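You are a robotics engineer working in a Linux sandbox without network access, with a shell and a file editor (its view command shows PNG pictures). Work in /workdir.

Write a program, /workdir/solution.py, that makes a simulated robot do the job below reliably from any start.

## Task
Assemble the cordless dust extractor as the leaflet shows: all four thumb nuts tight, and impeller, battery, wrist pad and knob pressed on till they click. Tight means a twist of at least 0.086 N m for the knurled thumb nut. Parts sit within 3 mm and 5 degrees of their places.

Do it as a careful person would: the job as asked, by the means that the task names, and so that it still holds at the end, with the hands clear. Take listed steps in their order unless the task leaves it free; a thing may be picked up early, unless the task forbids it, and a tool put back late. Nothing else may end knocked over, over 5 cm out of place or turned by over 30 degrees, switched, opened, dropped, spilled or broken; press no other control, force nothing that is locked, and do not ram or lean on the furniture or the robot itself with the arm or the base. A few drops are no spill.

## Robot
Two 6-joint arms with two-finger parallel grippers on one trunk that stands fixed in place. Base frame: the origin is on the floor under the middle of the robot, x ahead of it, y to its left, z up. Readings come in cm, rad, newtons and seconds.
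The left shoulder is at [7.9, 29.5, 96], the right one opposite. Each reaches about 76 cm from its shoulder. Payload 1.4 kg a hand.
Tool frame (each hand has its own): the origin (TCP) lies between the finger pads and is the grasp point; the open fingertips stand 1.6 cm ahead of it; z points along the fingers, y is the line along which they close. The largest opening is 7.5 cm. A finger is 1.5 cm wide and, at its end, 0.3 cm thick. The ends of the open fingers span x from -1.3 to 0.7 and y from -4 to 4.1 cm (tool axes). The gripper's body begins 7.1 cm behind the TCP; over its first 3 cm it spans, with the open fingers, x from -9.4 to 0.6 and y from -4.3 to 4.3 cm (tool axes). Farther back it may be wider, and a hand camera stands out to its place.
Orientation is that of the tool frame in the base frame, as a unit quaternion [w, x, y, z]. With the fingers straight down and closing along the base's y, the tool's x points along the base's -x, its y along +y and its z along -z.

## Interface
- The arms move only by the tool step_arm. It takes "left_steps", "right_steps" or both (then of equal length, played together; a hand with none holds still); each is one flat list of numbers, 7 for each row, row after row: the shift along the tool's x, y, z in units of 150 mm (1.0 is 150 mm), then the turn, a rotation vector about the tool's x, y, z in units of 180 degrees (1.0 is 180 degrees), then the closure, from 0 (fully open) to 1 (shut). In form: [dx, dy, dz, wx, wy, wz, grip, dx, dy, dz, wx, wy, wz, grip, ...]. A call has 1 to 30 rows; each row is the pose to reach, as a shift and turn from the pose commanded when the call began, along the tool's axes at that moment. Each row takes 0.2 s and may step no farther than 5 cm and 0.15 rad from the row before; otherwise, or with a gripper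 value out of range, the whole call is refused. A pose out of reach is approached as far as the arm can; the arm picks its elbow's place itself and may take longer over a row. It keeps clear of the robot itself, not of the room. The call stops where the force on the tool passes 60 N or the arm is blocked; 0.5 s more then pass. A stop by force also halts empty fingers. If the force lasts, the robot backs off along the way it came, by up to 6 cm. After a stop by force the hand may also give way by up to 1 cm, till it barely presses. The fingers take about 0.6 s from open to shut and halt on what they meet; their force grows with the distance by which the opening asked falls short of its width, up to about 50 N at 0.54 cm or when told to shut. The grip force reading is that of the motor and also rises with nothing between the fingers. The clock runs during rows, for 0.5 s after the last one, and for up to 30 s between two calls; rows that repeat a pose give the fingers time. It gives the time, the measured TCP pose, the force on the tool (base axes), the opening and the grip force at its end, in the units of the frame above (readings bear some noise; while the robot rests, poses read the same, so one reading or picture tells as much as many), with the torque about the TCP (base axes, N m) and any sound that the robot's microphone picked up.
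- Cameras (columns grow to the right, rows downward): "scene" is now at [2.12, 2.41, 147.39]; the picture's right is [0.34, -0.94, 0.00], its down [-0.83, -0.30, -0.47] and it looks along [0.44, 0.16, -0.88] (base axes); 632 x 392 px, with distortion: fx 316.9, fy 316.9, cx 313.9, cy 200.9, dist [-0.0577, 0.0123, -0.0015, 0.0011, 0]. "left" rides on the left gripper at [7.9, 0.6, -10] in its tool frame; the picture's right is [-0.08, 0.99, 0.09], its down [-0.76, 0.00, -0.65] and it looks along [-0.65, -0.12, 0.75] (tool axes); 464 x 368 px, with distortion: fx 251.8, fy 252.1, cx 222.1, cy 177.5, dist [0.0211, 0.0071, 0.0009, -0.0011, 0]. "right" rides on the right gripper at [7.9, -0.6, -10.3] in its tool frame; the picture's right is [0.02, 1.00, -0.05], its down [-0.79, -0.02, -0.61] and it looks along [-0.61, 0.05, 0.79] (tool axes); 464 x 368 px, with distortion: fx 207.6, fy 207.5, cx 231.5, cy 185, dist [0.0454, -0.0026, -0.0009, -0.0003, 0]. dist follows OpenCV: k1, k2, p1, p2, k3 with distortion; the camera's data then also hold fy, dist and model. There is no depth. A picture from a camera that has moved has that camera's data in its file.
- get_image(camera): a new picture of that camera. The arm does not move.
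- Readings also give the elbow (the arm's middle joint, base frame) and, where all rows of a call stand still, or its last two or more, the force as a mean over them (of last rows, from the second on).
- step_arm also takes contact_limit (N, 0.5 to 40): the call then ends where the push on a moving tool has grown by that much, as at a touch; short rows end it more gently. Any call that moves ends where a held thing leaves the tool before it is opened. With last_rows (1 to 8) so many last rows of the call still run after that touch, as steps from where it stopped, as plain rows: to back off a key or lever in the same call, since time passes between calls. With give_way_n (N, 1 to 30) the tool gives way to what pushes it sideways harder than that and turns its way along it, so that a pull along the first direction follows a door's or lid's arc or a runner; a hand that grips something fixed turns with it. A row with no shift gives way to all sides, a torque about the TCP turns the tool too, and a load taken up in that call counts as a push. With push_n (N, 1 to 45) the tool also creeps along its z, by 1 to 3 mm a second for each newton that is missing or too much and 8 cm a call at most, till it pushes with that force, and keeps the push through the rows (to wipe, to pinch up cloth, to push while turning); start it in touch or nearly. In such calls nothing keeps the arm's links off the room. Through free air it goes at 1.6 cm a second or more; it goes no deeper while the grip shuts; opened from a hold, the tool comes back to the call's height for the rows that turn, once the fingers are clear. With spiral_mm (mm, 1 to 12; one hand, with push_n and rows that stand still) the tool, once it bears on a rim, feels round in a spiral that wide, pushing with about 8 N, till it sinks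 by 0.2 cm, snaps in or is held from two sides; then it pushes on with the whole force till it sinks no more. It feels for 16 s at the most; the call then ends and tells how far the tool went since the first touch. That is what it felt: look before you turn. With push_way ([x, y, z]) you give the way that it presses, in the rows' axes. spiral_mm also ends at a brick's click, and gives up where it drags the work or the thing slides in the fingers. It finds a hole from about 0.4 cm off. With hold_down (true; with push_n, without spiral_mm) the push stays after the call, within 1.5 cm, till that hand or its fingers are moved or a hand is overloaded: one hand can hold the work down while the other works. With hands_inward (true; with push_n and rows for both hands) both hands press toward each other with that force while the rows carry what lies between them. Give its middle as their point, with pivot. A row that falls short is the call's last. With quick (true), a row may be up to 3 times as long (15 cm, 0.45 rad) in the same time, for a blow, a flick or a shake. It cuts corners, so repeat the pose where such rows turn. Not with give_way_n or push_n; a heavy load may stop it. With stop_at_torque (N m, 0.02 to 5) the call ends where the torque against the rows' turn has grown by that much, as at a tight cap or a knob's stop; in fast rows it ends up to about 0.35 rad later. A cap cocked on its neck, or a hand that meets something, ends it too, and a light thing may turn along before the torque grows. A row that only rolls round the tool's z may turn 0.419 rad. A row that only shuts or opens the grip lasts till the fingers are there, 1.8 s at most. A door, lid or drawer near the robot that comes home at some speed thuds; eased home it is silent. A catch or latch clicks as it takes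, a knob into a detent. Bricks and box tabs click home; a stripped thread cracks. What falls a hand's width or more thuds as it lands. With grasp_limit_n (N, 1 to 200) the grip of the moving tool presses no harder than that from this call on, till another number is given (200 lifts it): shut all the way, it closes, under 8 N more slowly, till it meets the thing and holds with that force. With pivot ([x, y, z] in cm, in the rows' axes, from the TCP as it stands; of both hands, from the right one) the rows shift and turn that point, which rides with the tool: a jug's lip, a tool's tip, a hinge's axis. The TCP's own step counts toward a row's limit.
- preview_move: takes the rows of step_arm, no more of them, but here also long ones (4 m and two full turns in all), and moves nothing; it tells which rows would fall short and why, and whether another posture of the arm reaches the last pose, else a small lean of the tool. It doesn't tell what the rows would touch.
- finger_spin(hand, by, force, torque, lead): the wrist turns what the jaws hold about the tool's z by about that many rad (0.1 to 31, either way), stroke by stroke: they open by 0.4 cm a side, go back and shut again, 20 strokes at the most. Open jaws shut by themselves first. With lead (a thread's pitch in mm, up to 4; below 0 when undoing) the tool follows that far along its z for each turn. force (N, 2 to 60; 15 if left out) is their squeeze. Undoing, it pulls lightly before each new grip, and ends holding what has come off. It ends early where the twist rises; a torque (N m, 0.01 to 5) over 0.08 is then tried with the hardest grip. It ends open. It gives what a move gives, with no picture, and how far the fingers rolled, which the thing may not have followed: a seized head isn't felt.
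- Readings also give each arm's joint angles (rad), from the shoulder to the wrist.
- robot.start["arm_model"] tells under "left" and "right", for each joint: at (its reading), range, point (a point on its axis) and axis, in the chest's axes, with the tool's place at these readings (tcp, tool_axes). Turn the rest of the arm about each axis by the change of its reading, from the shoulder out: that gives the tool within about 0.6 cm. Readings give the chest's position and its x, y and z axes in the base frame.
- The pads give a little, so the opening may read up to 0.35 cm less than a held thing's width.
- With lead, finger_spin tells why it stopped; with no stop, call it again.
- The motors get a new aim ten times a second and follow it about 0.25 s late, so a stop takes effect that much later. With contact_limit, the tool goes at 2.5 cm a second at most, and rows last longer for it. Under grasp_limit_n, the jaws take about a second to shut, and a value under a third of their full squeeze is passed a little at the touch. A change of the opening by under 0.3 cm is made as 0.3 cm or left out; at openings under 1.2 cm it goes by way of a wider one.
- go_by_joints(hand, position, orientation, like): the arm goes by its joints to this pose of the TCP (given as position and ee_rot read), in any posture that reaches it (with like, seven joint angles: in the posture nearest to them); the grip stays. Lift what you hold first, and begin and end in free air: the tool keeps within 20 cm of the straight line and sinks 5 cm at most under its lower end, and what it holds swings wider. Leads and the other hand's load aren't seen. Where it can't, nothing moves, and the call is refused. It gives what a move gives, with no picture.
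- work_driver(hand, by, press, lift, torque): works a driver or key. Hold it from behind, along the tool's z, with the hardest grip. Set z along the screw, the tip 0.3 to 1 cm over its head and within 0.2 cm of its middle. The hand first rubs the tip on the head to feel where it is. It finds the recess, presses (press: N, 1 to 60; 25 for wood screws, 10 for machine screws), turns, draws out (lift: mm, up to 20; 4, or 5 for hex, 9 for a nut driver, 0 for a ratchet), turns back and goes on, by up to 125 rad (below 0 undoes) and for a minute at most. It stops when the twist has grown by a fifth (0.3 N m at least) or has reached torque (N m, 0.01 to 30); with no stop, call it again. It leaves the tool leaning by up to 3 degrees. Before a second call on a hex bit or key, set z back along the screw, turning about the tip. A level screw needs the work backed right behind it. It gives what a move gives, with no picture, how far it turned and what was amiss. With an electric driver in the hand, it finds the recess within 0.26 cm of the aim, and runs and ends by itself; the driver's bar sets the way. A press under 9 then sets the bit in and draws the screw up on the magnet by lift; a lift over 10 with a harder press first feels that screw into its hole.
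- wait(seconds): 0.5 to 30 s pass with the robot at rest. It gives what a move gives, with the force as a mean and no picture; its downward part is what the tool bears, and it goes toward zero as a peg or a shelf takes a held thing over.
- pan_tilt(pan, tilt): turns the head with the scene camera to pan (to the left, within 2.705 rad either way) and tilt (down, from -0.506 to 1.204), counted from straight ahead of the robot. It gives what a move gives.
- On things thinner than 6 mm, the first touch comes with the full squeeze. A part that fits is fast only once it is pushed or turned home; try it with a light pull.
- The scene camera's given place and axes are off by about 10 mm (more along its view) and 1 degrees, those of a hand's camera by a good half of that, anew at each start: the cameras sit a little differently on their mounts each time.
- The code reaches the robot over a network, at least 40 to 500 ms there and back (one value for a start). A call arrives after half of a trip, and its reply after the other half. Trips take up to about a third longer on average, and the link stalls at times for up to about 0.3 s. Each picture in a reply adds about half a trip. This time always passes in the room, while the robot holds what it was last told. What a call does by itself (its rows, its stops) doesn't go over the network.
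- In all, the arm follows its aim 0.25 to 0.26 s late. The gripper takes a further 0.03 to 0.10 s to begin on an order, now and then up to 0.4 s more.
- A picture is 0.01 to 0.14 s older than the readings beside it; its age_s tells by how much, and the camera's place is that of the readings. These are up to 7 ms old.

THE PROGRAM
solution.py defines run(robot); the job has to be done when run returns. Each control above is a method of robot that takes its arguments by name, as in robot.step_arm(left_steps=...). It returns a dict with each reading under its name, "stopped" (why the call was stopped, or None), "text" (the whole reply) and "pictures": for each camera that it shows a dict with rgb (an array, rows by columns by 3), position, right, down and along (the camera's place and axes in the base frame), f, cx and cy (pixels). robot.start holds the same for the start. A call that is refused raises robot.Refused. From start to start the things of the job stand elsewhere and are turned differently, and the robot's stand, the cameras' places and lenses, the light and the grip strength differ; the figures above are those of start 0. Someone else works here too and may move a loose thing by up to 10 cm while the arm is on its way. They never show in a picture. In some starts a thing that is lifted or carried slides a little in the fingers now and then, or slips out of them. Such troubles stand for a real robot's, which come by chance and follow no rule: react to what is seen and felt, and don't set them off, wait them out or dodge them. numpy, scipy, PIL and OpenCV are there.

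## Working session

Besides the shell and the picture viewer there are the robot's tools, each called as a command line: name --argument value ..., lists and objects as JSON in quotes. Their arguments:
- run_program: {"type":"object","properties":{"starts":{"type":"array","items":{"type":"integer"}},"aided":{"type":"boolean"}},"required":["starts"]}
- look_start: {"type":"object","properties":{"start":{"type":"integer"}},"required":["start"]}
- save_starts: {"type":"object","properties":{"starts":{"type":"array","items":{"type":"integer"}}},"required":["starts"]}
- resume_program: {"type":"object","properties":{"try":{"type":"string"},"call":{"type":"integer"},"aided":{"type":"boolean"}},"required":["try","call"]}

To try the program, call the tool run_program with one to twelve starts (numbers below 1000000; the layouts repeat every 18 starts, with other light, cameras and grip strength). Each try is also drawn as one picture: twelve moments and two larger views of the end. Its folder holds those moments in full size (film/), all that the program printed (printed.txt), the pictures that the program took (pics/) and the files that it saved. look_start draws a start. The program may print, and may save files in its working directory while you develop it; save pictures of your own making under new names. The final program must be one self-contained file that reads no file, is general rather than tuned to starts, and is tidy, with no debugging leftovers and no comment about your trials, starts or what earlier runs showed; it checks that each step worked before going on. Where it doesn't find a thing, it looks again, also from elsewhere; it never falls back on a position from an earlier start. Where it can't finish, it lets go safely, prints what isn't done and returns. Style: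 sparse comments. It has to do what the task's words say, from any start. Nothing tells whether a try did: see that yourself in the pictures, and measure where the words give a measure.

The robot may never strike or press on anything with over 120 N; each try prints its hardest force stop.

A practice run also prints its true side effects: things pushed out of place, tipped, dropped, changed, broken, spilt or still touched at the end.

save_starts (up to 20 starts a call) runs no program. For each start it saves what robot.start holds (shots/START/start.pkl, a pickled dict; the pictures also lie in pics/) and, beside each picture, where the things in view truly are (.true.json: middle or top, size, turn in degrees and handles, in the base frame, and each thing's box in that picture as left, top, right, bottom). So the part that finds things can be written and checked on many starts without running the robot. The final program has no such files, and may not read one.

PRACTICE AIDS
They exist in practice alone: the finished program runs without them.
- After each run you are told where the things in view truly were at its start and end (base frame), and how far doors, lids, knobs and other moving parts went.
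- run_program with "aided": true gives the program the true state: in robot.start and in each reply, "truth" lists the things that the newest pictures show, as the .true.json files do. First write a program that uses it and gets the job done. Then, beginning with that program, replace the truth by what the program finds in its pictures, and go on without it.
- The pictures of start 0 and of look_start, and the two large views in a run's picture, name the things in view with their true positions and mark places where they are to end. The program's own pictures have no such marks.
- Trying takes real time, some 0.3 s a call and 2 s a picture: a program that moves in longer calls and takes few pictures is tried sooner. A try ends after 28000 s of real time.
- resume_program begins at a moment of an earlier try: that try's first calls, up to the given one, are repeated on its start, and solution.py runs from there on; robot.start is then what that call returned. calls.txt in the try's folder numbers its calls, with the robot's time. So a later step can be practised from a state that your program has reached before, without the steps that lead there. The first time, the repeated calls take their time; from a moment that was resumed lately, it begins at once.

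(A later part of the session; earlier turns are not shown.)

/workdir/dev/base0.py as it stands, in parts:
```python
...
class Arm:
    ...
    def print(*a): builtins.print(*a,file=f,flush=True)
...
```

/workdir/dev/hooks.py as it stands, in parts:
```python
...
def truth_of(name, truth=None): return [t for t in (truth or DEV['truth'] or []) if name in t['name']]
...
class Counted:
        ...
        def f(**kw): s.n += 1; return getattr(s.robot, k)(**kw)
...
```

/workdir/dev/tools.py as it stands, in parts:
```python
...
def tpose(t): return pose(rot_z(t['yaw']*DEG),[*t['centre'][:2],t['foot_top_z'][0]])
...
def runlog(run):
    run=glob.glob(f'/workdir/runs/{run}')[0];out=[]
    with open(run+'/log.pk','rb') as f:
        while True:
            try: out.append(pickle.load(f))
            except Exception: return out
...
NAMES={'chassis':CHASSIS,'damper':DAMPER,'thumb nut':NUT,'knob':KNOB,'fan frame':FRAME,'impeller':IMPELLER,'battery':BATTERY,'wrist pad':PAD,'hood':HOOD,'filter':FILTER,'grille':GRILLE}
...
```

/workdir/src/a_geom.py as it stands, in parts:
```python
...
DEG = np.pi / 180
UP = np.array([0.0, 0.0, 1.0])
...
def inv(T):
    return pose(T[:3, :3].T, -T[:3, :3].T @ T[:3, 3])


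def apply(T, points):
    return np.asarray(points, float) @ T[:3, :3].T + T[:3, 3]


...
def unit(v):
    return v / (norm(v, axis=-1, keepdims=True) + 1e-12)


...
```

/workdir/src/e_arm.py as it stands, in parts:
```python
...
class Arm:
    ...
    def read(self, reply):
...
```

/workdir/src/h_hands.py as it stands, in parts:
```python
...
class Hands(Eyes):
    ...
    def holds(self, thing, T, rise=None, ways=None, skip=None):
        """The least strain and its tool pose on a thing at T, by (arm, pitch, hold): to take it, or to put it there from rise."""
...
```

```bash
cd /workdir && cat dev/hooks.py dev/full.py; cat dev/sm dev/lg dev/rp; sed -n 1,200p dev/tools.py
```

```text
import sys, pickle, time, os, builtins, traceback
np.set_printoptions(suppress=True, linewidth=220, precision=2)
DEV = dict(n=0, clock=0., truth=None, out=None, log=None, tag='')
USUAL_KEYS = ('clock', 'position', 'ee_rot', 'wrist_force', 'wrist_torque', 'grip_width', 'grasp_force', 'joint angles', 'elbow', 'chest', 'head pan', 'stopped', 'text', 'pictures', 'truth', 'mean', 'allow a turn', 'stops so far')
def say(*a):
    if DEV['out'] is None: DEV['out'] = open('out.txt', 'w')
    builtins.print('%6.1f' % DEV['clock'], *[round(float(x), 2) if isinstance(x, (float, np.floating)) else x for x in a], file=DEV['out'], flush=True)
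def keep(kind, **d):
    if DEV['log'] is None: DEV['log'] = open('log.pk', 'wb')
    pickle.dump(dict(kind=kind, clock=DEV['clock'], tag=DEV['tag'], **d), DEV['log']); DEV['log'].flush()
def dev_reply(arm, r):
    DEV['clock'] = r['clock']
    if time.time() > DEV.get('deadline', 1e99): raise SystemError('dev deadline')
    odd = {k: v for k, v in r.items() if not any(u in k for u in USUAL_KEYS)}
    if odd or r['stopped']: say('  !!', arm.hand, r['stopped'], odd)
    keep('reply', hand=arm.hand, aim=arm.aim, motor=arm.motor, q=arm.q, tool=arm.tool, r={k: v for k, v in r.items() if k not in ('truth', 'pictures')})
def dev_view(arm, view, r):
    view.n = DEV['n']; DEV['n'] += 1; DEV['truth'] = view.truth = r.get('truth')
    name = arm.hand if arm else 'scene'
    pic = dict(r['pictures'][name]); pic['rgb'] = cv2.imencode('.png', pic['rgb'])[1]
    keep('view', n=view.n, hand=name, pic=pic, T=view.T, truth=view.truth, **(dict(q=view.q, tool=view.tool, width=view.width, x=arm.cal.x, told=arm.cal.told_mount, creep=gap(view.given, forward(arm.side, arm.motor) @ arm.cal.told_mount)) if arm else {}))
def truth_of(name, truth=None): return [t for t in (truth or DEV['truth'] or []) if name in t['name']]
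def tpose(t): return pose(rot_z(t['yaw'] * DEG), [*t['centre'][:2], t['foot_top_z'][0]])
def show(T): return '(%.2f %.2f %.2f | %.1f %.1f y%.1f)' % (*T[:3, 3], T[0, 2] / DEG, T[1, 2] / DEG, yaw_of(T) / DEG)
def showgap(e): return '[%.1f %.1f %.1f mm | %.1f %.1f %.1f]' % (*e[:3] * 10, *e[3:] / DEG)
def dev_fit(view, kind, fit):
    if fit and hasattr(fit, 'points'): keep('fit', n=view.n, name=kind.name, T=fit.T, points=fit.points, miss=fit.miss, trust=fit.trust)
class Counted:
    def __init__(s, robot, n=0): s.robot, s.n, s.start, s.Refused = robot, n, robot.start, robot.Refused
    def __getattr__(s, k):
        def f(**kw): s.n += 1; return getattr(s.robot, k)(**kw)
        return f
def true_rel(name, near=None):
    c = truth_of('chassis'); ts = truth_of(name)
    if not c or not ts: return ''
    C = tpose(c[0]); t = min(ts, key=lambda t: norm(apply(inv(C), t['centre'])[:2] - near[:2, 3])); T = inv(C) @ tpose(t)
    return 'TRUE(%.1f %.1f %.1f mm y%.0f t%d)' % (*(T[:3, 3] - near[:3, 3]) * 10, yaw_of(T) / DEG, t['tilt'])
def dev_where(H, arm, seat):
    if not DEV['truth']: return ''
    H.look(arm); return true_rel(arm.held.kind.name, seat)
def checkpoint(H, name):
    plain = lambda o, *no: {k: v for k, v in vars(o).items() if k not in no}
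    d = dict(active=H.active and H.active.hand, last={k.name: v for k, v in H.last_seen.items()}, n=H.robot.n, views=DEV['n'], board=H.board.T, shelf=H.shelf.T, things=[(t.kind.name, plain(t, 'kind', 'hold')) for t in H.things], rest={k: v for k, v in vars(H).items() if isinstance(v, (np.ndarray, float, int, str))},
             arms=[(plain(a, 'robot', 'cal', 'held', 'reply', 'sounds', 'first_view'), plain(a.cal), H.things.index(a.held) if a.held else None) for a in H.arms])
    pickle.dump(d, open(f'cp_{name}.pkl', 'wb')); say('CHECKPOINT', name, 'call', H.robot.n)
def restore(robot, cls, path):
    d = pickle.load(open('/workdir/runs/' + path + '.pkl', 'rb')); H = cls(Counted(robot, d['n'])); DEV['n'] = d['views']; vars(H).update(d['rest'])
    kinds = {k.name: k for k in globals().values() if isinstance(k, Kind)}
    H.things = [Thing(kinds[n], v['T']) for n, v in d['things']]
    for t, (n, v) in zip(H.things, d['things']): vars(t).update(v)
    H.board = Thing(BOARD, d['board']); H.shelf.T = d.get('shelf', shift(*np.mean([a[1]['x'][:3] for a in d['arms']], 0) + 79 * UP)); H.chassis = [t for t in H.things if t.kind is CHASSIS][0]
    for a, (u, c, h) in zip(H.arms, d['arms']): vars(a).update(u); vars(a.cal).update(c); a.held = None if h is None else H.things[h]
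    H.active = {a.hand: a for a in H.arms}.get(d.get('active')); H.last_seen = {kinds[k]: v for k, v in d.get('last', {}).items()}; H.chassis.seat = np.eye(4)
    return H
def run(robot):
    DEV['patience'] = 5; first = 0; t0 = time.time()
    try:
        if robot.start['clock'] > 1:
            q = np.r_[robot.start['left_joint angles'], robot.start['right_joint angles']][[0, 1, 3, 4, 5, 6, 7, 8, 10, 11, 12, 13]]
            import glob
            far = lambda p: abs(np.concatenate([a[0]['motor'] for a in pickle.load(open(p, 'rb'))['arms']]) - q).max()
            p = min(sorted(glob.glob('/workdir/runs/*/cp_s*.pkl'))[::-1], key=far); say('restore', p, far(p))
            H = restore(robot, Job, p[len('/workdir/runs/'):-4]); first = int(p.split('cp_s')[1][:2])
        else:
            H = Job(Counted(robot)); H.get_ready()
        for k in [k for k in ONLY if k >= first]:
            checkpoint(H, 's%02d' % k); say('STEP', k, STEPS[k].kind.name, 'real', int(time.time() - t0)); DEV['deadline'] = min(time.time() + 2600, t0 + LIMIT)
            try: H.do(STEPS[k])
            except Exception as e:
                say('FAILED', k, e, '' if isinstance(e, Trouble) else traceback.format_exc()); print('failed', k, e)
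                if DEV['tag'] != 'tighten': return
                DEV['deadline'] = t0 + LIMIT; H.recover()
        H.park(); H.overview(); say('FINAL', *[s.kind.name[-4:] + true_rel(s.kind.name, s.seat)[4:] for s in STEPS], 'real', int(time.time() - t0))
    except Exception: say('CRASH', traceback.format_exc()); print('crash')
LIMIT = 5400
ONLY = range(16)
#!/usr/bin/env python3
# sm RUN : compact story of each start
import sys,glob,re
for f in sorted(glob.glob(f'/workdir/runs/{sys.argv[1]}_*/out.txt'),key=lambda f:int(re.findall(r'start(\d+)',f)[0])):
    s=int(re.findall(r'start(\d+)',f)[0])
    if len(sys.argv)>2 and str(s) not in sys.argv[2:]: continue
    o=[];n=0
    for l in open(f):
        w=l.split()
        if len(w)<2: continue
        t=w[0].split('.')[0]
        if w[1]=='line_up': n+=1
        if w[1] in('PECK','dipped','TROUBLE') and n>4: o.append(f'lu{n}')
        if w[1] in('PECK','dipped','TROUBLE'): n=0
        if w[1]=='STEP': o.append(f'|{w[2]}@{t}')
        elif w[1]=='PICK': o.append(('L' if ' left ' in l else 'R')+'%d'%round(float(w[-2])))
        elif w[1]=='PECK': o.append('.')
        elif w[1]=='SET': o.append('>')
        elif w[1]=='STAND': o.append('su')
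        elif w[1]=='DRAG': o.append('d')
        elif w[1]=='RAKE': o.append('rake')
        elif w[1]=='TWIST': o.append('T')
        elif w[1]=='TIPS': o.append('tips')
        elif w[1]=='SEEK': o.append('seek')
        elif w[1]=='askew': o.append('askew')
        elif w[1]=='TROUBLE': o.append(f'[{t} '+' '.join(x for x in w[2:] if x not in('the','is','does','its','it'))[:42]+']')
        elif w[1] in('FAILED','CRASH'): o.append(w[1])
        elif w[1]=='FINAL': o.append('END@'+t+' real '+w[-1])
    print(s,f'({s%18})',' '.join(o).replace(' .','.').replace(' d','d').replace(' |','|').replace(' T','T'))
#!/bin/bash
# lg RUN FROM TO [pattern]
awk -v a=$2 -v b=$3 '$1>=a && $1<=b' /workdir/runs/$1/out.txt | grep -E "${4:-STEP|PICK|PECK|CONFIRM|TROUBLE|FAILED|CRASH|SEEK|STAND|SET DOWN|!!|TWIST|TIGHTEN|press|DRAG|RAKE}" | sed 's/np.float64//g; s/  */ /g; s/-0\.0 /0 /g; s/ 0\.0 / 0 /g; s/ mm//g; s/thumb //' | cut -c1-${W:-150}
#!/usr/bin/env python3
# rp RUN FROM TO : replies
import sys; A=sys.argv[1:]; exec(open('/workdir/dev/tools.py').read())
for d in runlog(A[0]):
    if d['kind']=='reply' and float(A[1])<=d['clock']<=float(A[2]):
        r=d['r'];h=d['hand']; print('%.1f'%d['clock'],'a-m',*((d['aim']-d['motor'])*1e3).round(0).astype(int),'F',*np.round(r[h+'_wrist_force']).astype(int),'w',r[h+'_grip_width'],r[h+'_grasp_force'],show(d['tool']),r.get('heard',''))
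import glob,pickle,json,sys,os,time
for f in sorted(glob.glob('/workdir/src/[a-y]_*.py')): exec(compile(open(f).read(),f,'exec'))
exec(open('/workdir/dev/sheet.py').read())
np.set_printoptions(suppress=True,linewidth=200,precision=3)
def load(p): return pickle.load(open(p,'rb'))
def draw(view,items=(),fits=(),s=3,box=None,others=(),text='',gamma=1.,flip=True):
    H,W=view.rgb.shape[:2]
    x0,y0,x1,y1=box if box is not None else (0,0,W,H)
    M=np.array([[s,0,-s*x0+(s-1)/2],[0,s,-s*y0+(s-1)/2]],float)
    im=cv2.warpAffine(view.rgb[:,:,::-1],M,(int((x1-x0)*s),int((y1-y0)*s)),flags=cv2.INTER_CUBIC)
    im=(255*(np.clip(im,0,255)/255)**gamma).astype(np.uint8)
    def dot(p,c):
        q=(M@np.r_[p,1])*16
        if abs(q).max()<1e6: cv2.circle(im,(int(q[0]),int(q[1])),14,c,-1,cv2.LINE_AA,4)
    for k,(shape,T) in enumerate(items):
        p,n,_=outline(view,shape,T,others)
        for a in view.project(apply(T,p)): dot(a,[(0,255,255),(255,0,255),(255,255,0)][k%3])
    for f in fits:
        if not hasattr(f,'points'): continue
        for a,m,t in zip(view.project(apply(f.T,f.points)),f.miss,f.trust): dot(a,(0,255,0) if abs(m)<.9 and t>.2 else (0,0,255))
    if flip: im=im[::-1,::-1].copy()
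    cv2.putText(im,text,(3,14),0,.5,(0,0,0),3,cv2.LINE_AA);cv2.putText(im,text,(3,14),0,.5,(0,255,255),1,cv2.LINE_AA)
    return im
def around(view,P,r):
    c=view.project(P).round().astype(int); return (c[0]-r,c[1]-r,c[0]+r,c[1]+r)
def rectify(view,T,z,hx,hy,s=40,grid=True,gamma=1.):
    xs=np.arange(-hx,hx,1/s);ys=-np.arange(-hy,hy,1/s)
    X,Y=np.meshgrid(xs,ys);im=view.sample(view.project(apply(T,np.dstack([X,Y,X*0+z]))))
    im=(255*(np.clip(im[:,:,::-1],0,255)/255)**gamma).astype(np.uint8).copy()
    if grid:
        for x in range(-int(hx),int(hx)+1):
            for y in range(-int(hy),int(hy)+1): cv2.circle(im,(int(round((x+hx)*s)),int(round((hy-y)*s))),2 if x%5==0 and y%5==0 else 1,(0,0,255),-1)
    return im
def tpose(t): return pose(rot_z(t['yaw']*DEG),[*t['centre'][:2],t['foot_top_z'][0]])
def true_things(s):
    seen={}
    for f in glob.glob(f'/workdir/shots/{s}/pics/*.true.json'):
        for t in json.load(open(f))['things']: seen[(t['name'],tuple(t['centre']))]=t
    return list(seen.values())
def true_of(s,name): return [t for t in true_things(s) if name in t['name']]
from scipy.spatial import cKDTree
def tune(make,P,free,obs,prior,iters=4,reaches=(3,2),bias=True,verbose=True):
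    """obs: list of [view,T,others]; make(P)->shape"""
    P=dict(P)
    for it in range(iters):
        S=make(P);Sk=[make({**P,k:P[k]+.02}) for k in free];n=len(free)+1
        H=np.zeros((n,n));g=np.zeros(n);ss=[]
        for o in obs:
            v,T,oth=o[:3];f=Fit(v,S,T,prior,oth,reaches,mean=o[3] if len(o)>3 else None)
            if f.count<10: continue
            o[1]=T=f.T;at=v.project(apply(T,f.points));nn=f.normal;W=apply(T,f.points)
            sl=(((v.project(W+1e-3*np.eye(3)[:,None])-at)*nn).sum(2)/1e-3).T;J=np.c_[sl,np.cross(W-T[:3,3],sl)]
            w=f.trust/(1+(f.miss/(.35*reaches[-1]))**2)**2;D=[]
            for s in Sk:
                p2,n2,_=outline(v,s,T,oth);a2=v.project(apply(T,p2))
                d,i=cKDTree(np.c_[a2,n2*12]).query(np.c_[at,nn*12]);D.append(((a2[i]-at)*nn).sum(1));w=w*(d<3.5)*(abs(D[-1])<.8)*((nn*n2[i]).sum(1)>.999)
            D=np.array([x/.02 for x in D]+[np.ones(len(at))]).T
            A=J.T@(J*w[:,None])+prior*.3;B=J.T@(D*w[:,None]);C=D.T@(D*w[:,None])
            H+=C-B.T@np.linalg.solve(A,B);g+=D.T@(w*f.miss)-B.T@np.linalg.solve(A,J.T@(w*f.miss));ss.append((np.median(abs(f.miss)),f.share))
        H+=np.eye(n)*20;H[-1,-1]+=0 if bias else 1e9
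        d=np.linalg.solve(H+np.diag(np.diag(H))*1e-4,g);d[:-1]=np.clip(d[:-1],-.2,.2)
        for k,x in zip(free,d): P[k]+=x
        if verbose: print(it,np.mean(ss,0),'bias',d[-1].round(3),{k:round(float(P[k]),3) for k in free} if it==iters-1 else np.abs(d[:-1]).max().round(3))
    return P
def calset(run):
    L=load(f'/workdir/runs/{run}/log.pkl');out=[]
    for i in range(len(L)):
        if L[i][0] in('cal','finger'):
            h,qc,r=L[i-1][1];side=1 if h=='left' else -1
            out.append(dict(tag=L[i][0],h=h,side=side,qc=qc,q=read_joints(h,side,r),w=r[h+'_grip_width'],pic=L[i][1]['pictures'][h]))
    return out
def oldcal(s,h):
    a=load('/workdir/dev/cals.pkl')[s,h];c=Calibration(a[0],a[1]);c.x=a[2];c.cov=a[3];return c
exec(open('/workdir/dev/hooks.py').read())
def runlog(run):
    run=glob.glob(f'/workdir/runs/{run}')[0];out=[]
    with open(run+'/log.pk','rb') as f:
        while True:
            try: out.append(pickle.load(f))
            except Exception: return out
def mkview(d):
    v=View({**d['pic'],'rgb':cv2.imdecode(d['pic']['rgb'],1)});v.T=d['T'];v.n=d['n'];v.truth=d['truth'];v.tag=d['tag'];v.hand=d['hand'];v.d=d
    if 'tool' in d: v.q,v.tool,v.width=d['q'],d['tool'],d['width'];v.fingers=(finger_shape(round(v.width,2)),v.tool)
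    return v
def views(run,tag=None,ns=None): return [mkview(d) for d in runlog(run) if d['kind']=='view' and (tag is None or d['tag']==tag) and (ns is None or d['n'] in ns)]
def film(run,ns,out='v/a.png',cols=3,r=None,size=480,gamma=.75,at=(0,0,1.4)):
    L=runlog(run);ims=[]
    for n in ns:
        v=[mkview(d) for d in L if d['kind']=='view' and d['n']==n][0]
        F=[type('F',(),d) for d in L if d['kind']=='fit' and d['n']==n]
        if r and hasattr(v,'tool'): ims.append(draw(v,fits=F,s=size/2/r,box=around(v,apply(v.tool,at),r),text=f'{n} {v.tag}',gamma=gamma))
        else: ims.append(draw(v,fits=F,s=size/v.size[0],text=f'{n} {v.tag}',gamma=gamma,flip=hasattr(v,'tool')))
    sheet(ims,cols,'/workdir/'+out)
class Fake:
    Refused=Exception
    def __init__(s,n=0): s.start=load(f'/workdir/shots/{n}/start.pkl')
def say(*a): print(*[round(float(x),2) if isinstance(x,(float,np.floating)) else x for x in a])
def keep(*a,**k): pass

NAMES={'chassis':CHASSIS,'damper':DAMPER,'thumb nut':NUT,'knob':KNOB,'fan frame':FRAME,'impeller':IMPELLER,'battery':BATTERY,'wrist pad':PAD,'hood':HOOD,'filter':FILTER,'grille':GRILLE}
def surveyed(run,cls=None):
    H=restore(Fake(),cls or Eyes,run+'/cp_cal'); V=[v for v in views(run) if v.tag in ('','cal','survey')]; seen={}
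    for v in V:
        if v.hand!='scene': H.arms[v.hand=='right'].place(v)
        for t in v.truth or []:
            if not any(n==t['name'] and norm(np.subtract(c,t['centre']))<1 for n,c in seen): seen[t['name'],tuple(t['centre'])]=t
    W=H.chassis.T@inv(tpose(truth_of('chassis',list(seen.values()))[0]))
    return H,V,[(k,apply(W,t['centre']),t['tilt'],t) for t in seen.values() for n,k in NAMES.items() if n in t['name']]
def middle_of(k,T): return Thing(k,T).middle
```

```bash
cd /workdir && ls runs | tail -25; dev/sm 034 103 90 99; grep -n "STEP 10" runs/034_start103/out.txt
```

```text
029_start67
029_start68
029_start70
030_start0
030_start1
031_start0
032_start62
033_start72
033_start76
033_start78
033_start81
033_start82
033_start85
033_start86
033_start88
034_start100
034_start103
034_start74
034_start76
034_start79
034_start83
034_start86
034_start90
034_start94
034_start99
90 (0) |0@91 L20ddd L15.|1@186 L30dd L20.|2@258 R20.|3@320 L30. lu5.|4@403 L25.|5@450 L20.|6@505 R25.|7@573 R30 lu7. askew [675 thumb nut not sit in place] seek R20.|8@780 [780 tipped thumb nut cannot be got at] [800 tipped thumb nut cannot be got at] [800 tipped thumb nut cannot be got at] [800 tipped thumb nut cannot be got at] [800 tipped thumb nut cannot be got at] [800 tipped thumb nut cannot be got at] FAILED
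99 (9) |0@102 L15...|1@211 L20.|2@272 L15..|3@359 R25.|4@420 L20.|5@479 L15.|6@542 R15 lu8.|7@663 R15.|8@738 [738 thumb nut cannot be got at] su R10 > seek su R40 > seek L20 lu6.|9@970 [970 thumb nut cannot be got at] [998 thumb nut cannot be got at] [998 thumb nut cannot be got at] [998 thumb nut cannot be got at] [998 thumb nut cannot be got at] [998 thumb nut cannot be got at] FAILED
103 (13) |0@78 L10...|1@165 L15.|2@213 L20 [222damper not where was] seek L20.|3@276 L25 > L14.|4@380 L10.|5@434 L10.|6@478 L10.|7@528 L15 lu5.|8@577 L20.|9@619 su R35 > seek su R40 > seek su R35 lu9 [812 hand not come to rest over aim] su R35 > seek R20 lu5.|10@941 L13. [1002 stopped in row 1 (left hand): force on too] askew R21.|11@1068 R30. END@1119 real 2396
659: 941.2 STEP 10 battery real 1922
```

```bash
cd /workdir && W=190 dev/lg 034_start103 960 1010 "line_up|PECK|press|held|base|slide|!!|gripped"; dev/rp 034_start103 980 1003
```

```text
 961.3 gripped 3.66 26.0 [0.0 0 0.0 | 0 0 0.0]
 971.1 held 160 battery 0.91 159 [0.6 0 -1.1 | 0.1 1.0 -0.0]
 971.1 base 160 0.87 207 [-0.9 1.7 0.7 | 0 0 0.1]
 971.1 line_up [11.0 -8.3 0 | -3.6 -3.7 0.0] height 1.56 elbow 2.29
 979.0 held 161 battery 0.91 161 [0.5 -0.1 -0.5 | 0.3 0.4 -0.1]
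 979.0 base 161 0.83 194 [0.8 -0.2 1.1 | 0 0 0.1]
 979.0 line_up [0.3 -0.7 0 | -0.2 0.1 -0.1] height 0.29 elbow 2.34
 982.5 held 162 battery 0.89 156 [0 0 0 | -0.1 0 -0.0]
 982.5 base 162 0.82 202 [0.2 0 1.0 | 0 0 -0.0]
 982.5 line_up [0.7 0.4 0 | 0.1 0.1 -0.1] height 0.29 elbow 2.34
 986.0 PECK 0 height 1.05 [0.5 -0.6 10.5 | 0.1 -0.4 0.2] TRUE(2.4 0.7 9.0 y180 t2)
 989.9 press 20 1.64 [0, 0, 20] 
 994.0 press 33 1.58 [0, 0, 33] 
 998.6 press 44 1.24 [0, 0, 44] ['TRUE(1.3 -0.2 0 y180 t9)']
1001.8 !! left None {'left hand out of reach, approached as far as the arm can': "row 12 (row 12: the arm would meet the robot's body; short by 0.5 cm and 0.017 rad)"}
1002.7 !! left stopped in row 1 (left hand): the force on the tool passed its limit at 150 N (the readings are from after the stop); the commanded pose is now the measured one {}
980.9 a-m 3 0 -1 -9 -8 0 F -1 0 0 w 3.66 25.8 (28.20 14.02 79.19 | 1.8 -7.0 y-67.4) 
982.5 a-m -3 0 1 13 14 0 F 0 -1 -1 w 3.66 26.2 (28.15 14.13 79.22 | 1.8 -6.7 y-67.4) 
984.3 a-m -2 25 -2 2 3 0 F -1 1 2 w 3.66 25.1 (27.99 14.22 78.99 | 1.4 -6.4 y-72.5) 
986.0 a-m -8 57 24 -51 2 -16 F -2 1 16 w 3.66 26.0 (28.01 14.25 78.88 | 1.3 -6.5 y-74.8) 
987.3 a-m -7 57 24 -51 2 -14 F -2 2 16 w 3.63 54.2 (28.02 14.26 78.87 | 1.2 -6.5 y-74.9) 
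989.9 a-m -5 57 24 -51 6 -12 F -5 3 19 w 3.63 54.3 (28.02 14.26 78.86 | 1.1 -6.6 y-77.3) 
994.0 a-m -2 55 24 -49 11 -7 F -5 4 17 w 3.63 54.0 (28.02 14.26 78.80 | 0.9 -6.9 y-81.4) 
998.6 a-m 4 47 17 -35 22 2 F -3 2 16 w 3.63 54.5 (27.99 14.32 78.46 | 0.5 -7.3 y-87.7) 
1001.8 a-m 0 26 5 -26 33 0 F 2 0 54 w 3.63 54.2 (27.36 14.60 77.76 | -0.9 -6.9 y-111.2) 
1002.7 a-m -4 -6 -6 23 -21 -2 F 0 0 9 w 4.51 0.1 (27.64 14.64 77.53 | 0.2 -6.6 y-92.5) 
```

```bash
cd /workdir && for f in runs/03[34]_*/out.txt runs/029*/out.txt; do echo $f $(awk '/STEP 10 /{p=1} /STEP 11 /{p=0} p' $f | grep -E "PECK|press|heard" | sed 's/np.float64//g; s/  */ /g' | awk '{ if ($2=="PECK") printf "P%s h%s %s %s %s;", $3,$5,$(NF-3),$(NF-1),$NF; else if ($2=="press") printf " p%s(%s)",$3,$4; else printf " CLICK" }'); done
```

```text
runs/033_start72/out.txt P0 h0.9 8.0 y180 t1); p20(1.08) CLICK p33(0.67)
runs/033_start76/out.txt
runs/033_start78/out.txt P0 h1.04 9.0 y0 t2); p20(1.18) p33(1.15) p44(1.13) p54(1.12) p20(1.24) p33(1.18) p44(1.26)P0 h0.69 6.0 y0 t0); CLICK p20(0.67)
runs/033_start81/out.txt
runs/033_start82/out.txt P0 h0.62 5.0 y-180 t0); CLICK p20(0.66)
runs/033_start85/out.txt P0 h0.6 5.0 y-180 t0); CLICK p20(0.67)
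runs/033_start86/out.txt P0 h0.91 8.0 y180 t0); CLICK p20(0.72)
runs/033_start88/out.txt P0 h0.88 9.0 y0 t0); p20(1.03) CLICK p33(0.63)
runs/034_start100/out.txt P0 h0.86 7.0 y-180 t1); p20(1.04) CLICK p33(0.65)
runs/034_start103/out.txt P0 h1.05 9.0 y180 t2); p20(1.64) p33(1.58) p44(1.24)P0 h0.73 5.0 y179 t1); CLICK p20(0.77)
runs/034_start74/out.txt P0 h0.95 8.0 y0 t0); CLICK p20(0.84)
runs/034_start76/out.txt P0 h0.85 8.0 y179 t1); p20(1.02) CLICK p33(0.67)
runs/034_start79/out.txt P0 h0.66 8.0 y0 t0); CLICK p20(0.47)
runs/034_start83/out.txt P0 h0.86 7.0 y1 t0); CLICK p20(0.8)
runs/034_start86/out.txt P0 h0.91 8.0 y180 t0); CLICK p20(0.73)
runs/034_start90/out.txt
runs/034_start94/out.txt P0 h0.9 8.0 y-180 t1); p20(1.01) CLICK p33(0.61)
runs/034_start99/out.txt
runs/029_start55/out.txt P0 h0.58 5.0 y-180 t1); CLICK p20(0.53)
runs/029_start56/out.txt P0 h0.96 9.0 y1 t0); p20(1.06) CLICK p33(0.66)
runs/029_start58/out.txt
runs/029_start59/out.txt P0 h0.8 8.0 y0 t1); p20(1.1) CLICK p33(0.69)
runs/029_start62/out.txt
runs/029_start63/out.txt
runs/029_start66/out.txt P0 h0.87 8.0 y-1 t1); CLICK p20(0.7)
runs/029_start67/out.txt
runs/029_start68/out.txt
runs/029_start70/out.txt
```

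```bash
cd /workdir && grep -h "out of reach, appr" runs/0[23]*/out.txt | cut -c1-330 | sed 's/hand out of reach, approached as far as the arm can//' | tail -30; grep -l "out of reach, appr" runs/0[23]*/out.txt; grep -h "stopped in row" runs/0[23]*/out.txt | cut -c1-200
```

```text
 191.1   !! right None {'right ': "row 4 (row 4: the arm would meet the robot's body; short by 0.5 cm and 0.0 rad)"}
 191.1 TROUBLE right 
 121.6   !! right None {'right ': "row 4 (row 4: the arm would meet the robot's body; short by 2.2 cm and 0.035 rad)"}
 121.6 TROUBLE right 
 124.5   !! right None {'right ': "row 1 (row 1: the arm would meet the robot's body; short by 0.4 cm and 0.0 rad)"}
 124.5 TROUBLE right 
 144.8   !! left None {'left ': "row 18 (row 18: the arm would meet the robot's body; short by 0.8 cm and 0.087 rad)"}
 144.8 TROUBLE left 
 144.8 FAILED 10 left  
1592.8   !! right None {'right ': "row 15 (row 15: the arm would meet the robot's body; short by 0.3 cm and 0.0 rad)"}
1592.8 TROUBLE right 
1058.9   !! right None {'right ': "row 4 (row 4: the arm would meet the robot's body; short by 0.8 cm and 0.0 rad)"}
1058.9 TROUBLE right 
 508.3   !! right None {'right ': "row 29 (row 29: the arm would meet the robot's body; short by 0.6 cm and 0.017 rad)"}
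 508.3 TROUBLE right 
 511.4   !! right None {'right ': "row 1 (row 1: the arm would meet the robot's body; short by 2.0 cm and 0.017 rad)"}
 511.4 TROUBLE right 
 514.4   !! right None {'right ': "row 1 (row 1: the arm would meet the robot's body; short by 2.3 cm and 0.017 rad)"}
 514.4 TROUBLE right 
 517.4   !! right None {'right ': "row 1 (row 1: the arm would meet the robot's body; short by 2.1 cm and 0.017 rad)"}
 517.4 TROUBLE right 
 517.4 FAILED 8 right  
 272.6   !! left None {'left ': "row 1 (row 1: the arm would meet the robot's body; short by 1.3 cm and 0.07 rad)"}
 272.6 TROUBLE left 
1001.8   !! left None {'left ': "row 12 (row 12: the arm would meet the robot's body; short by 0.5 cm and 0.017 rad)"}
runs/022_start44/out.txt
runs/022_start48/out.txt
runs/029_start56/out.txt
runs/029_start59/out.txt
runs/029_start63/out.txt
runs/029_start68/out.txt
runs/034_start103/out.txt
 529.7   !! right stopped in row 5 (right hand): the arm was blocked (hand on something outside); the commanded pose is now the measured one {}
 529.7 TROUBLE stopped in row 5 (right hand): the arm was blocked (hand on something outside); the commanded pose is now the measured one
 350.7   !! left stopped in row 5 (left hand): the arm was blocked (hand on something outside); the commanded pose is now the measured one {}
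 350.7 TROUBLE stopped in row 5 (left hand): the arm was blocked (hand on something outside); the commanded pose is now the measured one
 383.6   !! left stopped in row 5 (left hand): the arm was blocked (hand on something outside); the commanded pose is now the measured one {}
 383.6 TROUBLE stopped in row 5 (left hand): the arm was blocked (hand on something outside); the commanded pose is now the measured one
 443.8   !! right stopped in row 4 (right hand): the held thing left the tool; the commanded pose is now the measured one {}
 443.8 TROUBLE stopped in row 4 (right hand): the held thing left the tool; the commanded pose is now the measured one
 718.9   !! right stopped in row 4 (right hand): the held thing left the tool; the commanded pose is now the measured one {}
 718.9 TROUBLE stopped in row 4 (right hand): the held thing left the tool; the commanded pose is now the measured one
 101.4   !! left stopped in row 19 (left hand): the arm was blocked (arm near the robot's body); the commanded pose is now the measured one {}
 101.4 TROUBLE stopped in row 19 (left hand): the arm was blocked (arm near the robot's body); the commanded pose is now the measured one
 810.8   !! left stopped in row 5 (left hand): the arm was blocked; the commanded pose is now the measured one {'heard': 'snap'}
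 810.8 TROUBLE stopped in row 5 (left hand): the arm was blocked; the commanded pose is now the measured one
 400.9   !! left stopped in row 5 (left hand): the arm was blocked; the commanded pose is now the measured one {'heard': 'snap'}
 400.9 TROUBLE stopped in row 5 (left hand): the arm was blocked; the commanded pose is now the measured one
 391.3   !! left stopped in row 5 (left hand): the held thing left the tool; the commanded pose is now the measured one {}
 391.3 TROUBLE stopped in row 5 (left hand): the held thing left the tool; the commanded pose is now the measured one
 550.5   !! left stopped in row 5 (left hand): the held thing left the tool; the commanded pose is now the measured one {}
 550.5 TROUBLE stopped in row 5 (left hand): the held thing left the tool; the commanded pose is now the measured one
 414.3   !! right stopped in row 8 (right hand): the arm was blocked; the commanded pose is now the measured one {'heard': 'snap'}
 419.6   !! right stopped in row 11 (right hand): the arm was blocked; the commanded pose is now the measured one {}
 425.0   !! right stopped in row 10 (right hand): the arm was blocked; the commanded pose is now the measured one {}
 431.7   !! right stopped in row 16 (right hand): the arm was blocked; the commanded pose is now the measured one {}
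1045.7   !! right stopped in row 18 (right hand): the held thing left the tool; the commanded pose is now the measured one {}
1045.7 TROUBLE stopped in row 18 (right hand): the held thing left the tool; the commanded pose is now the measured one
1944.5   !! left stopped in row 14 (left hand): the arm was blocked (hand on something outside); the commanded pose is now the measured one {}
 335.1   !! left stopped in row 6 (left hand): the force on the tool passed its limit at 60 N (the readings are from after the stop); the commanded pose is now the measured one {}
 335.1 TROUBLE stopped in row 6 (left hand): the force on the tool passed its limit at 60 N (the readings are from after the stop); the commanded pose is now the measured one
 264.2   !! left stopped in row 4 (left hand): the held thing left the tool; the commanded pose is now the measured one {}
 264.2 TROUBLE stopped in row 4 (left hand): the held thing left the tool; the commanded pose is now the measured one
 783.8   !! left stopped in row 4 (left hand): the held thing left the tool; the commanded pose is now the measured one {}
 783.8 TROUBLE stopped in row 4 (left hand): the held thing left the tool; the commanded pose is now the measured one
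1002.7   !! left stopped in row 1 (left hand): the force on the tool passed its limit at 150 N (the readings are from after the stop); the commanded pose is now the measured one {}
1002.7 TROUBLE stopped in row 1 (left hand): the force on the tool passed its limit at 150 N (the readings are from after the stop); the commanded pose is now the measured one
```

```bash
cd /workdir && grep -n "STEP 10" runs/033_start78/out.txt;  awk '/STEP 10 /{p=1} /STEP 11 /{p=0} p' runs/033_start78/out.txt | grep -E "line_up|PECK|press|held|base|slide|!!|gripped|TROUBLE|TIPS|CONFIRM|askew|PICK" | sed 's/np.float64//g; s/  */ /g' | cut -c1-150
```

```text
612:1853.5 STEP 10 battery real 4439
1853.5 PICK battery left (36.01 43.04 76.42 | -0.0 -0.2 y5.6) pitch 15.04 0.0
1858.1 TROUBLE the battery is not where it was
1865.5 PICK battery left (38.81 33.82 76.41 | 0.1 -0.2 y-175.3) pitch 14.96 0.0
1871.2 line_up [9.6 -0.2 0.0 mm | 0.2 -4.9 -0.3] height 2.65 elbow 2.08
1873.4 line_up [-0.0 -0.4 0.0 mm | 0.0 0.2 0.1] height 0.71 elbow 2.13
1877.8 gripped 3.66 29.4 [-0.1 -0.0 -0.0 mm | -0.0 0.0 -0.0]
1885.3 held 176 battery 0.89 161 [0.9 0.0 -1.3 mm | -0.1 0.8 0.0]
1885.3 base 176 0.74 125 [-0.0 -1.4 0.6 mm | 0.0 -0.1 0.4]
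1885.3 line_up [5.7 -6.0 0.0 mm | -1.8 -2.3 0.4] height 1.57 elbow 1.18
1889.2 held 177 battery 0.87 158 [0.4 0.1 -0.3 mm | -0.1 0.3 0.1]
1889.2 base 177 0.82 131 [-0.1 0.1 0.8 mm | 0.0 -0.1 -0.2]
1889.2 line_up [-0.2 -1.0 0.0 mm | -0.5 0.2 -0.2] height 0.53 elbow 1.22
1893.1 held 178 battery 0.9 162 [0.1 0.1 -0.2 mm | -0.2 0.0 0.0]
1893.1 base 178 0.82 135 [-0.5 0.3 0.7 mm | 0.0 -0.0 0.1]
1893.1 line_up [0.3 0.4 0.0 mm | -0.1 0.3 -0.1] height 0.43 elbow 1.23
1897.1 PECK 0 height 1.04 [-0.4 0.3 10.4 mm | 0.1 0.9 0.1] TRUE(-2.9 -0.4 9.0 mm y0 t2)
1901.6 press 20 1.18 [0, 0, 20] 
1905.6 press 33 1.15 [0, 0, 33] 
1910.3 press 44 1.13 [0, 0, 44] ['TRUE(-1.9 0.6 -0.0 mm y0 t10)']
1916.3 press 54 1.12 [0, 0, 54] ['TRUE(-1.9 0.6 -0.0 mm y0 t10)']
1921.2 TIPS left 30.0
1922.8 base 182 0.82 167 [-0.9 1.0 -0.5 mm | 0.1 0.0 0.2]
1922.8 line_up [3.5 -3.2 -0.0 mm | -1.4 -2.2 -0.1] height 1.86 elbow 1.36
1926.6 base 183 0.86 183 [0.9 -0.8 -0.4 mm | 0.1 0.0 -0.0]
1926.6 line_up [0.2 -1.4 0.0 mm | -0.2 0.0 -0.1] height 0.97 elbow 1.4
1931.9 press 20 1.24 [0, 0, 20] 
1935.9 press 33 1.18 [0, 0, 33] 
1940.7 press 44 1.26 [0, 0, 44] ['TRUE(-0.9 0.2 -0.0 mm y1 t10)']
1944.5 !! left stopped in row 14 (left hand): the arm was blocked (hand on something outside); the commanded pose is now the measured one {}
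1946.0 base 185 0.88 191 [0.7 -1.5 -0.2 mm | 0.1 -0.0 -0.3]
1946.0 CONFIRM 185 battery (0.81, 135, 0.75, 4.9) TRUE(-0.9 0.2 -0.0 mm y1 t10)
1954.2 base 186 0.85 224 [0.5 0.7 0.1 mm | 0.1 -0.1 0.1]
1954.2 CONFIRM 186 battery (0.86, 123, 0.71, 3.5) TRUE(-0.9 0.2 -0.0 mm y1 t10)
1954.2 base 187 0.83 182 [0.4 1.5 0.2 mm | 0.0 0.0 -0.3]
1954.2 CONFIRM 187 battery (0.7, 100, 0.4, 6.6) TRUE(-0.9 0.2 -0.0 mm y1 t10)
1954.2 askew ((0.9808917197452229), np.int64(154), '[-0.9 -2.1 7.6 mm | -8.9 0.5 0.4]')
1954.2 TROUBLE the battery did not click
1964.9 PICK battery left (47.64 9.10 78.59 | 0.5 8.9 y89.8) pitch 33.92 0.0
1972.4 line_up [9.4 -2.0 0.0 mm | -1.4 -4.3 0.4] height 2.9 elbow 1.41
1974.6 line_up [-0.3 -0.8 0.0 mm | -0.5 0.2 -0.3] height 1.2 elbow 1.48
1979.0 gripped 3.66 27.0 [-1.2 0.4 -0.2 mm | 0.1 0.3 0.0]
1982.3 held 191 battery 0.93 168 [0.1 0.4 0.2 mm | -0.7 -0.5 0.5]
1982.3 base 191 0.82 153 [-0.6 -2.4 0.9 mm | 0.0 -0.1 0.2]
1982.3 line_up [6.4 -7.0 0.0 mm | -0.6 -1.4 -0.0] height 1.43 elbow 1.34
1994.0 held 192 battery 0.9 160 [-0.3 0.0 0.4 mm | -0.2 -0.2 -0.0]
1994.0 base 192 0.8 136 [-0.8 0.9 0.5 mm | 0.0 -0.0 0.2]
1994.0 line_up [-0.6 1.3 0.0 mm | 0.0 0.6 -0.0] height 0.33 elbow 1.34
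2003.3 held 193 battery 0.88 156 [0.1 -0.1 -0.1 mm | 0.3 0.0 -0.0]
2003.3 base 193 0.83 142 [0.2 -0.5 0.5 mm | 0.0 -0.0 -0.0]
2003.3 line_up [-0.3 -0.9 0.0 mm | 0.1 0.2 -0.2] height 0.32 elbow 1.34
2005.5 held 194 battery 0.91 162 [-0.0 0.0 -0.0 mm | 0.0 -0.0 0.1]
2005.5 base 194 0.82 142 [0.1 0.5 0.4 mm | 0.0 -0.0 -0.1]
2005.5 line_up [0.3 -0.0 0.0 mm | 0.2 0.1 -0.1] height 0.33 elbow 1.34
2009.4 PECK 0 height 0.69 [1.2 0.7 6.9 mm | -0.1 -0.1 0.1] TRUE(-0.9 0.6 6.0 mm y0 t0)
2013.9 !! left None {'heard': 'snap'}
2013.9 press 20 0.67 [0, 0, 20] 
2018.4 base 196 0.95 206 [0.1 -1.2 0.2 mm | 0.1 -0.0 -0.1]
2018.4 CONFIRM 196 battery (0.99, 168, 0.03, 0.6) TRUE(0.1 0.3 -0.0 mm y1 t0)
```

```bash
cd /workdir && cat > dev/relerr.py <<'E'
import sys; A=sys.argv[1:]; exec(open('/workdir/dev/tools.py').read())
R={}
for run in sorted(os.path.basename(p) for pat in A for p in glob.glob('/workdir/runs/'+pat)):
    try: L=runlog(run)
    except Exception: continue
    F={}
    for d in L:
        if d['kind']=='fit': F.setdefault(d['n'],{})[d['name']]=d['T']
    per={}
    for d in L:
        if d['kind']=='view' and d['tag'].startswith('put ') and d['truth'] and 'tool' in d:
            name=d['tag'][4:]; f=F.get(d['n'],{}); k=NAMES[name]
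            if name in f and 'chassis' in f and not k.small:
                c=truth_of('chassis',d['truth']); t=truth_of(name,d['truth'])
                if not c or not t or d['width']>k.holds[0].width+0.3: continue
                C=tpose(c[0]); hz=(t[0]['foot_top_z'][1]-t[0]['foot_top_z'][0])/2
                tr=apply(inv(C),t[0]['centre']); es=apply(inv(f['chassis'])@f[name],[0,0,k.size[2]/2])
                e=f['chassis'][:3,:3]@(tr-es); fw=unit(-d['tool'][:3,0]*[1,1,0]); sd=np.cross(UP,fw)
                per.setdefault(name,[]).append([e@fw,e@sd,e[2],np.arccos(-d['tool'][2,2])/DEG/10])
    for n,v in per.items(): R.setdefault(n,[]).append((run,np.median(v,0)*10))
for n,v in R.items():
    M=np.array([x[1] for x in v]); print(n,len(M),'mean',M.mean(0).round(1),'sd',M.std(0).round(1))
    if n=='battery':
        for r,x in v: print('   ',r,x.round(1))
E
time python3 dev/relerr.py '029*' '033*' '034*'
```

```text
fan frame 25 mean [ 0.6 -0.  -0.9 21.9] sd [0.6 0.3 0.5 7.1]
impeller 25 mean [ 0.3  0.  -0.7 19.8] sd [0.7 0.4 0.8 6.2]
battery 18 mean [ 1.2 -0.  -1.5 16.5] sd [ 0.8  0.3  0.5 10. ]
    029_start55 [ 0.9 -0.3 -1.7 30.4]
    029_start56 [ 0.3 -0.2 -1.5  9.3]
    029_start59 [ 0.7  0.3 -0.9 11.3]
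    029_start66 [ 2.3  0.3 -0.8 21.4]
    033_start72 [ 2.  -0.7 -1.7  6.1]
    033_start78 [ 2.1 -0.2 -1.8 20.3]
    033_start82 [ 2.3  0.  -1.9 25.2]
    033_start85 [ 0.4 -0.1 -1.8 20.6]
    033_start86 [ 2.1 -0.2 -1.1 20.7]
    033_start88 [ 1.2  0.4 -1.1 30.1]
    034_start100 [ 1.1  0.1 -2.3  3.4]
    034_start103 [ 1.   0.5 -2.1 10.1]
    034_start74 [ 1.4 -0.  -1.9  4.5]
    034_start76 [ 1.5 -0.3 -1.3  3.3]
    034_start79 [-0.1 -0.2 -0.4 34.8]
    034_start83 [ 2.2  0.3 -2.1 21.2]
    034_start86 [ 0.6  0.  -1.  21.5]
    034_start94 [ 0.3 -0.1 -1.6  3.1]
wrist pad 18 mean [ 0.9 -0.1 -0.9 31.7] sd [0.6 0.4 0.4 2.8]
hood 10 mean [ 0.  -0.1 -0.5 18.9] sd [0.5 0.3 0.7 4.7]
filter 10 mean [ 0.4  0.5 -1.  24.8] sd [0.6 0.5 0.4 8.7]
grille 10 mean [-0.  -0.  -1.6 29.2] sd [0.6 0.4 0.5 7.3]
real	0m3.281s
user	0m2.012s
sys	0m0.860s
```

```bash
cd /workdir && for s in 5 11 12; do echo STEP $s; for f in runs/03[34]_*/out.txt runs/029*/out.txt; do echo -n $(awk "/STEP $s /{p=1} /STEP $((s+1)) /{p=0} p" $f | grep -E "PECK|press|heard|TIPS" | sed 's/np.float64//g; s/  */ /g' | awk '{ if ($2=="PECK") printf "P%s h%s;", $3,$5; else if ($2=="press") printf " p%s(%s)",$3,$4; else if ($2=="TIPS") printf " TIPS"; else printf " CLICK" }') "| "; done; echo; done; grep -n "def search" -A22 src/b_vision.py; grep -n "^class Fit" -A62 src/b_vision.py
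```

```text
STEP 5
P0 h0.4; CLICK p20(0.57) | | P0 h0.61; p20(0.75) CLICK p33(0.65) | P0 h0.52; CLICK p20(0.49) | P0 h0.59; CLICK p20(0.38) | P0 h0.71; p20(0.69) p33(0.65) CLICK p44(0.6) | P0 h0.48; CLICK p20(0.65) | P0 h0.69; CLICK p20(0.62) | P0 h0.14; p20(0.69) p33(0.67) CLICK p44(0.69) | P0 h0.63; CLICK p20(0.64) | P0 h0.52; CLICK p20(0.56) | P0 h0.66; p20(0.63) CLICK p33(0.59) | P0 h0.19; p20(0.8) CLICK p33(0.78) | P0 h0.34; p20(0.67) CLICK p33(0.62) | P0 h0.36; CLICK p20(0.64) | P0 h0.64; CLICK p20(0.62) | P0 h0.69; p20(0.7) p33(0.67) CLICK p44(0.59) | P0 h0.24; CLICK p20(0.55) | P0 h0.55; CLICK p20(0.48) | P0 h0.52; CLICK p20(0.56) | | P0 h0.65; p20(0.62) CLICK p33(0.54) | P0 h0.55; p20(0.61) CLICK p33(0.48) | P0 h0.55; p20(0.63) p33(0.62) CLICK p44(0.48) | P0 h0.48; p20(0.59) p33(0.59) CLICK p44(0.53) | P0 h0.82; CLICK p20(0.49) | P0 h0.21; p20(0.55) CLICK p33(0.54) | | 
STEP 11
P0 h0.13; CLICK p20(0.63) | | P0 h0.99;P1 h0.09; p20(0.69) p33(0.58) CLICK p44(0.45) | | P0 h0.17; p20(0.73) p33(0.72) CLICK p44(0.63) | P0 h0.11; CLICK p20(0.61) | P0 h1.1;P1 h1.1;P2 h1.07;P3 h1.41;P4 h1.08;P5 h1.03;P6 h0.13; p20(0.68) CLICK p33(0.6) | P0 h0.04; CLICK p20(0.38) | P0 h0.11; p20(0.66) p33(0.7) CLICK p44(0.51) | P0 h0.17; CLICK p20(0.63) | P0 h0.19; p20(0.74) CLICK p33(0.65) | P0 h0.1; p20(0.68) p33(0.66) CLICK p44(0.58) | P0 h0.11; p20(0.65) p33(0.57) CLICK p44(0.53) | P0 h0.19; CLICK p20(0.69) | P0 h0.17; p20(0.72) p33(0.68) CLICK p44(0.58) | | P0 h0.11; p20(0.64) p33(0.63) CLICK p44(0.56) | | P0 h0.14; p20(0.68) CLICK p33(0.59) | P0 h0.06; CLICK p20(0.49) | | P0 h0.11; p20(0.69) CLICK p33(0.54) | | | P0 h0.18; CLICK p20(0.65) | | | | 
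STEP 12
P0 h0.85;P1 h0.72;P2 h0.02; CLICK p20(0.5) | | P0 h-0.03; CLICK p20(0.47) | | P0 h0.67;P1 h0.75;P2 h-0.08; CLICK p20(0.43) | P0 h0.07; CLICK p20(0.57) | P0 h0.11; p20(0.71) p33(0.69) CLICK p44(0.6) | CLICKP0 h-0.05; | | | | | | | | | | | P0 h0.05; p20(0.51) CLICK p33(0.29) | P0 h0.8;P1 h0.77;P2 h-0.0; CLICK p20(0.39) | | CLICKP0 h-0.02; | | | P0 h0.23; CLICK p20(0.71) | | | | 
268:def search(view, shape, guesses, prior, others=(), radius=30, tries=3, reaches=(7, 4, 3, 2), blur=1.5):
269-    """The best fit of a shape near any of the guessed poses, or None."""
270-    found = sorted((m for T in guesses for m in match(view, shape, T, others, radius, blur)), key=lambda m: -m[0])
271-    fits = [Fit(view, shape, T, prior, others, reaches) for _, T in found[:tries]]
272-    return max(fits, key=merit, default=None)
273-
274-
275-def refine(view, shape, fit, prior, others=(), mean=None):
276-    """Shakes a fit out of a wrong set of edges, by trying it shifted, nearer, farther, turned and tilted."""
277-    mean = fit.T if mean is None else mean
278-    ray = unit(fit.T[:3, 3] - fit.eye)
279-    across = unit(np.cross(ray, UP))
280-    ahead, still = np.cross(UP, across), np.zeros(3)
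281-    shakes = [(0.4 * ahead, still), (0.8 * ahead, still), (0.6 * across, still), (0.7 * ray, still),
282-              (still, 0.05 * across), (0.5 * ray, 0.04 * across), (0.5 * ray, -0.04 * across), (still, 0.07 * UP)]
283-    while fit.share < 0.9:
284-        best = max((Fit(view, shape, nudge(fit.T, way * np.hstack(shake)), prior, others, (5, 3, 2, 2), mean)
285-                    for shake in shakes for way in (1, -1)), key=merit)
286-        if merit(best) <= 1.02 * merit(fit):
287-            break
288-        fit = best
289-    return fit
290-
203:class Fit:
204-    """A shape's pose T from its outline in a view. info weighs it; share is the part of the outline found."""
205-
206-    def __init__(self, view, shape, T, prior, others=(), reaches=(8, 5, 3, 2), mean=None):
207-        mean = T if mean is None else mean
208-        self.T, self.info, self.share, self.count, self.eye = T, np.zeros((6, 6)), 0.0, 0, view.T[:3, 3]
209-        for reach in reaches:
210-            p, normal, paint = outline(view, shape, T, others)
211-            if len(p) < 8:
212-                return
213-            at = view.project(apply(T, p))
214-            offset, trust = find_edges(view, at, normal, paint, reach)
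215-            goal = (at * normal).sum(1) + offset
216-            for width in (1.0, 0.5, 0.3, 0.25):
217-                world = apply(T, p)
218-                now = (view.project(world) * normal).sum(1)
219-                slope = (((view.project(world + 1e-3 * np.eye(3)[:, None]) * normal).sum(2) - now) / 1e-3).T
220-                J = np.c_[slope, np.cross(world - T[:3, 3], slope)]
221-                miss = goal - now
222-                weight = trust / (1 + (miss / (width * reach)) ** 2) ** 2 / (0.3 * reach) ** 2
223-                info = J.T @ (J * weight[:, None])
224-                T = nudge(T, np.linalg.solve(info + prior, J.T @ (weight * miss) + prior @ gap(mean, T)))
225-        found = (abs(miss) < 0.9) & (trust > 0.2)
226-        self.T, self.info, self.share, self.count = T, info, found.mean(), found.sum()
227-        self.points, self.normal, self.miss, self.trust = p, normal, miss, trust  #dev
228-
229-
230-def slopes(view, paint, blur):
231-    """Picture of the direction in which a paint fades, as complex numbers of length up to 1."""
232-    if (paint, blur) not in view.slopes:
233-        level = cv2.GaussianBlur(view.rgb @ PAINT_MIX[paint].astype(np.float32), (0, 0), blur)
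234-        g = -(cv2.Sobel(level, -1, 1, 0) + 1j * cv2.Sobel(level, -1, 0, 1)) / 8
235-        view.slopes[paint, blur] = np.pad(g / (abs(g) + 4 / blur), 100)
236-    return view.slopes[paint, blur]
237-
238-
239-def match(view, shape, T, others, radius, blur=1.5, peaks=3):
240-    """Slides the outline over the picture by up to radius pixels; gives the best (score, pose) pairs."""
241-    p, normal, paint = outline(view, shape, T, others)
242-    if len(p) < 8:
243-        return []
244-    pick = np.linspace(0, len(p) - 1, min(len(p), 140)).astype(int)
245-    at = view.project(apply(T, p[pick])).round().astype(int) + 100
246-    r = int(min(radius, 99))
247-    score = np.zeros((2 * r + 1, 2 * r + 1), np.float32)
248-    for (u, v), n, k in zip(at, normal[pick], paint[pick]):
249-        g = slopes(view, 0 if k == MIRROR else k, blur)[v - r:v + r + 1, u - r:u + r + 1]
250-        agree = g.real * np.float32(n[0]) + g.imag * np.float32(n[1])
251-        score += agree * (agree if k == MIRROR else np.maximum(agree, 0))
252-    score /= len(pick)
253-    middle = apply(T, p.mean(0))
254-    pixel, distance = view.project(middle), norm(middle - view.T[:3, 3])
255-    found = []
256-    for _ in range(peaks):
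257-        v, u = np.unravel_index(score.argmax(), score.shape)
258-        moved = view.T[:3, 3] + view.rays(pixel + [u - r, v - r])[0] * distance
259-        found.append((float(score[v, u]), shift(*(moved - middle)) @ T))
260-        score[max(v - 4, 0):v + 5, max(u - 4, 0):u + 5] = 0
261-    return found
262-
263-
264-def merit(fit):
265-    return fit.share * fit.count ** 0.3
```

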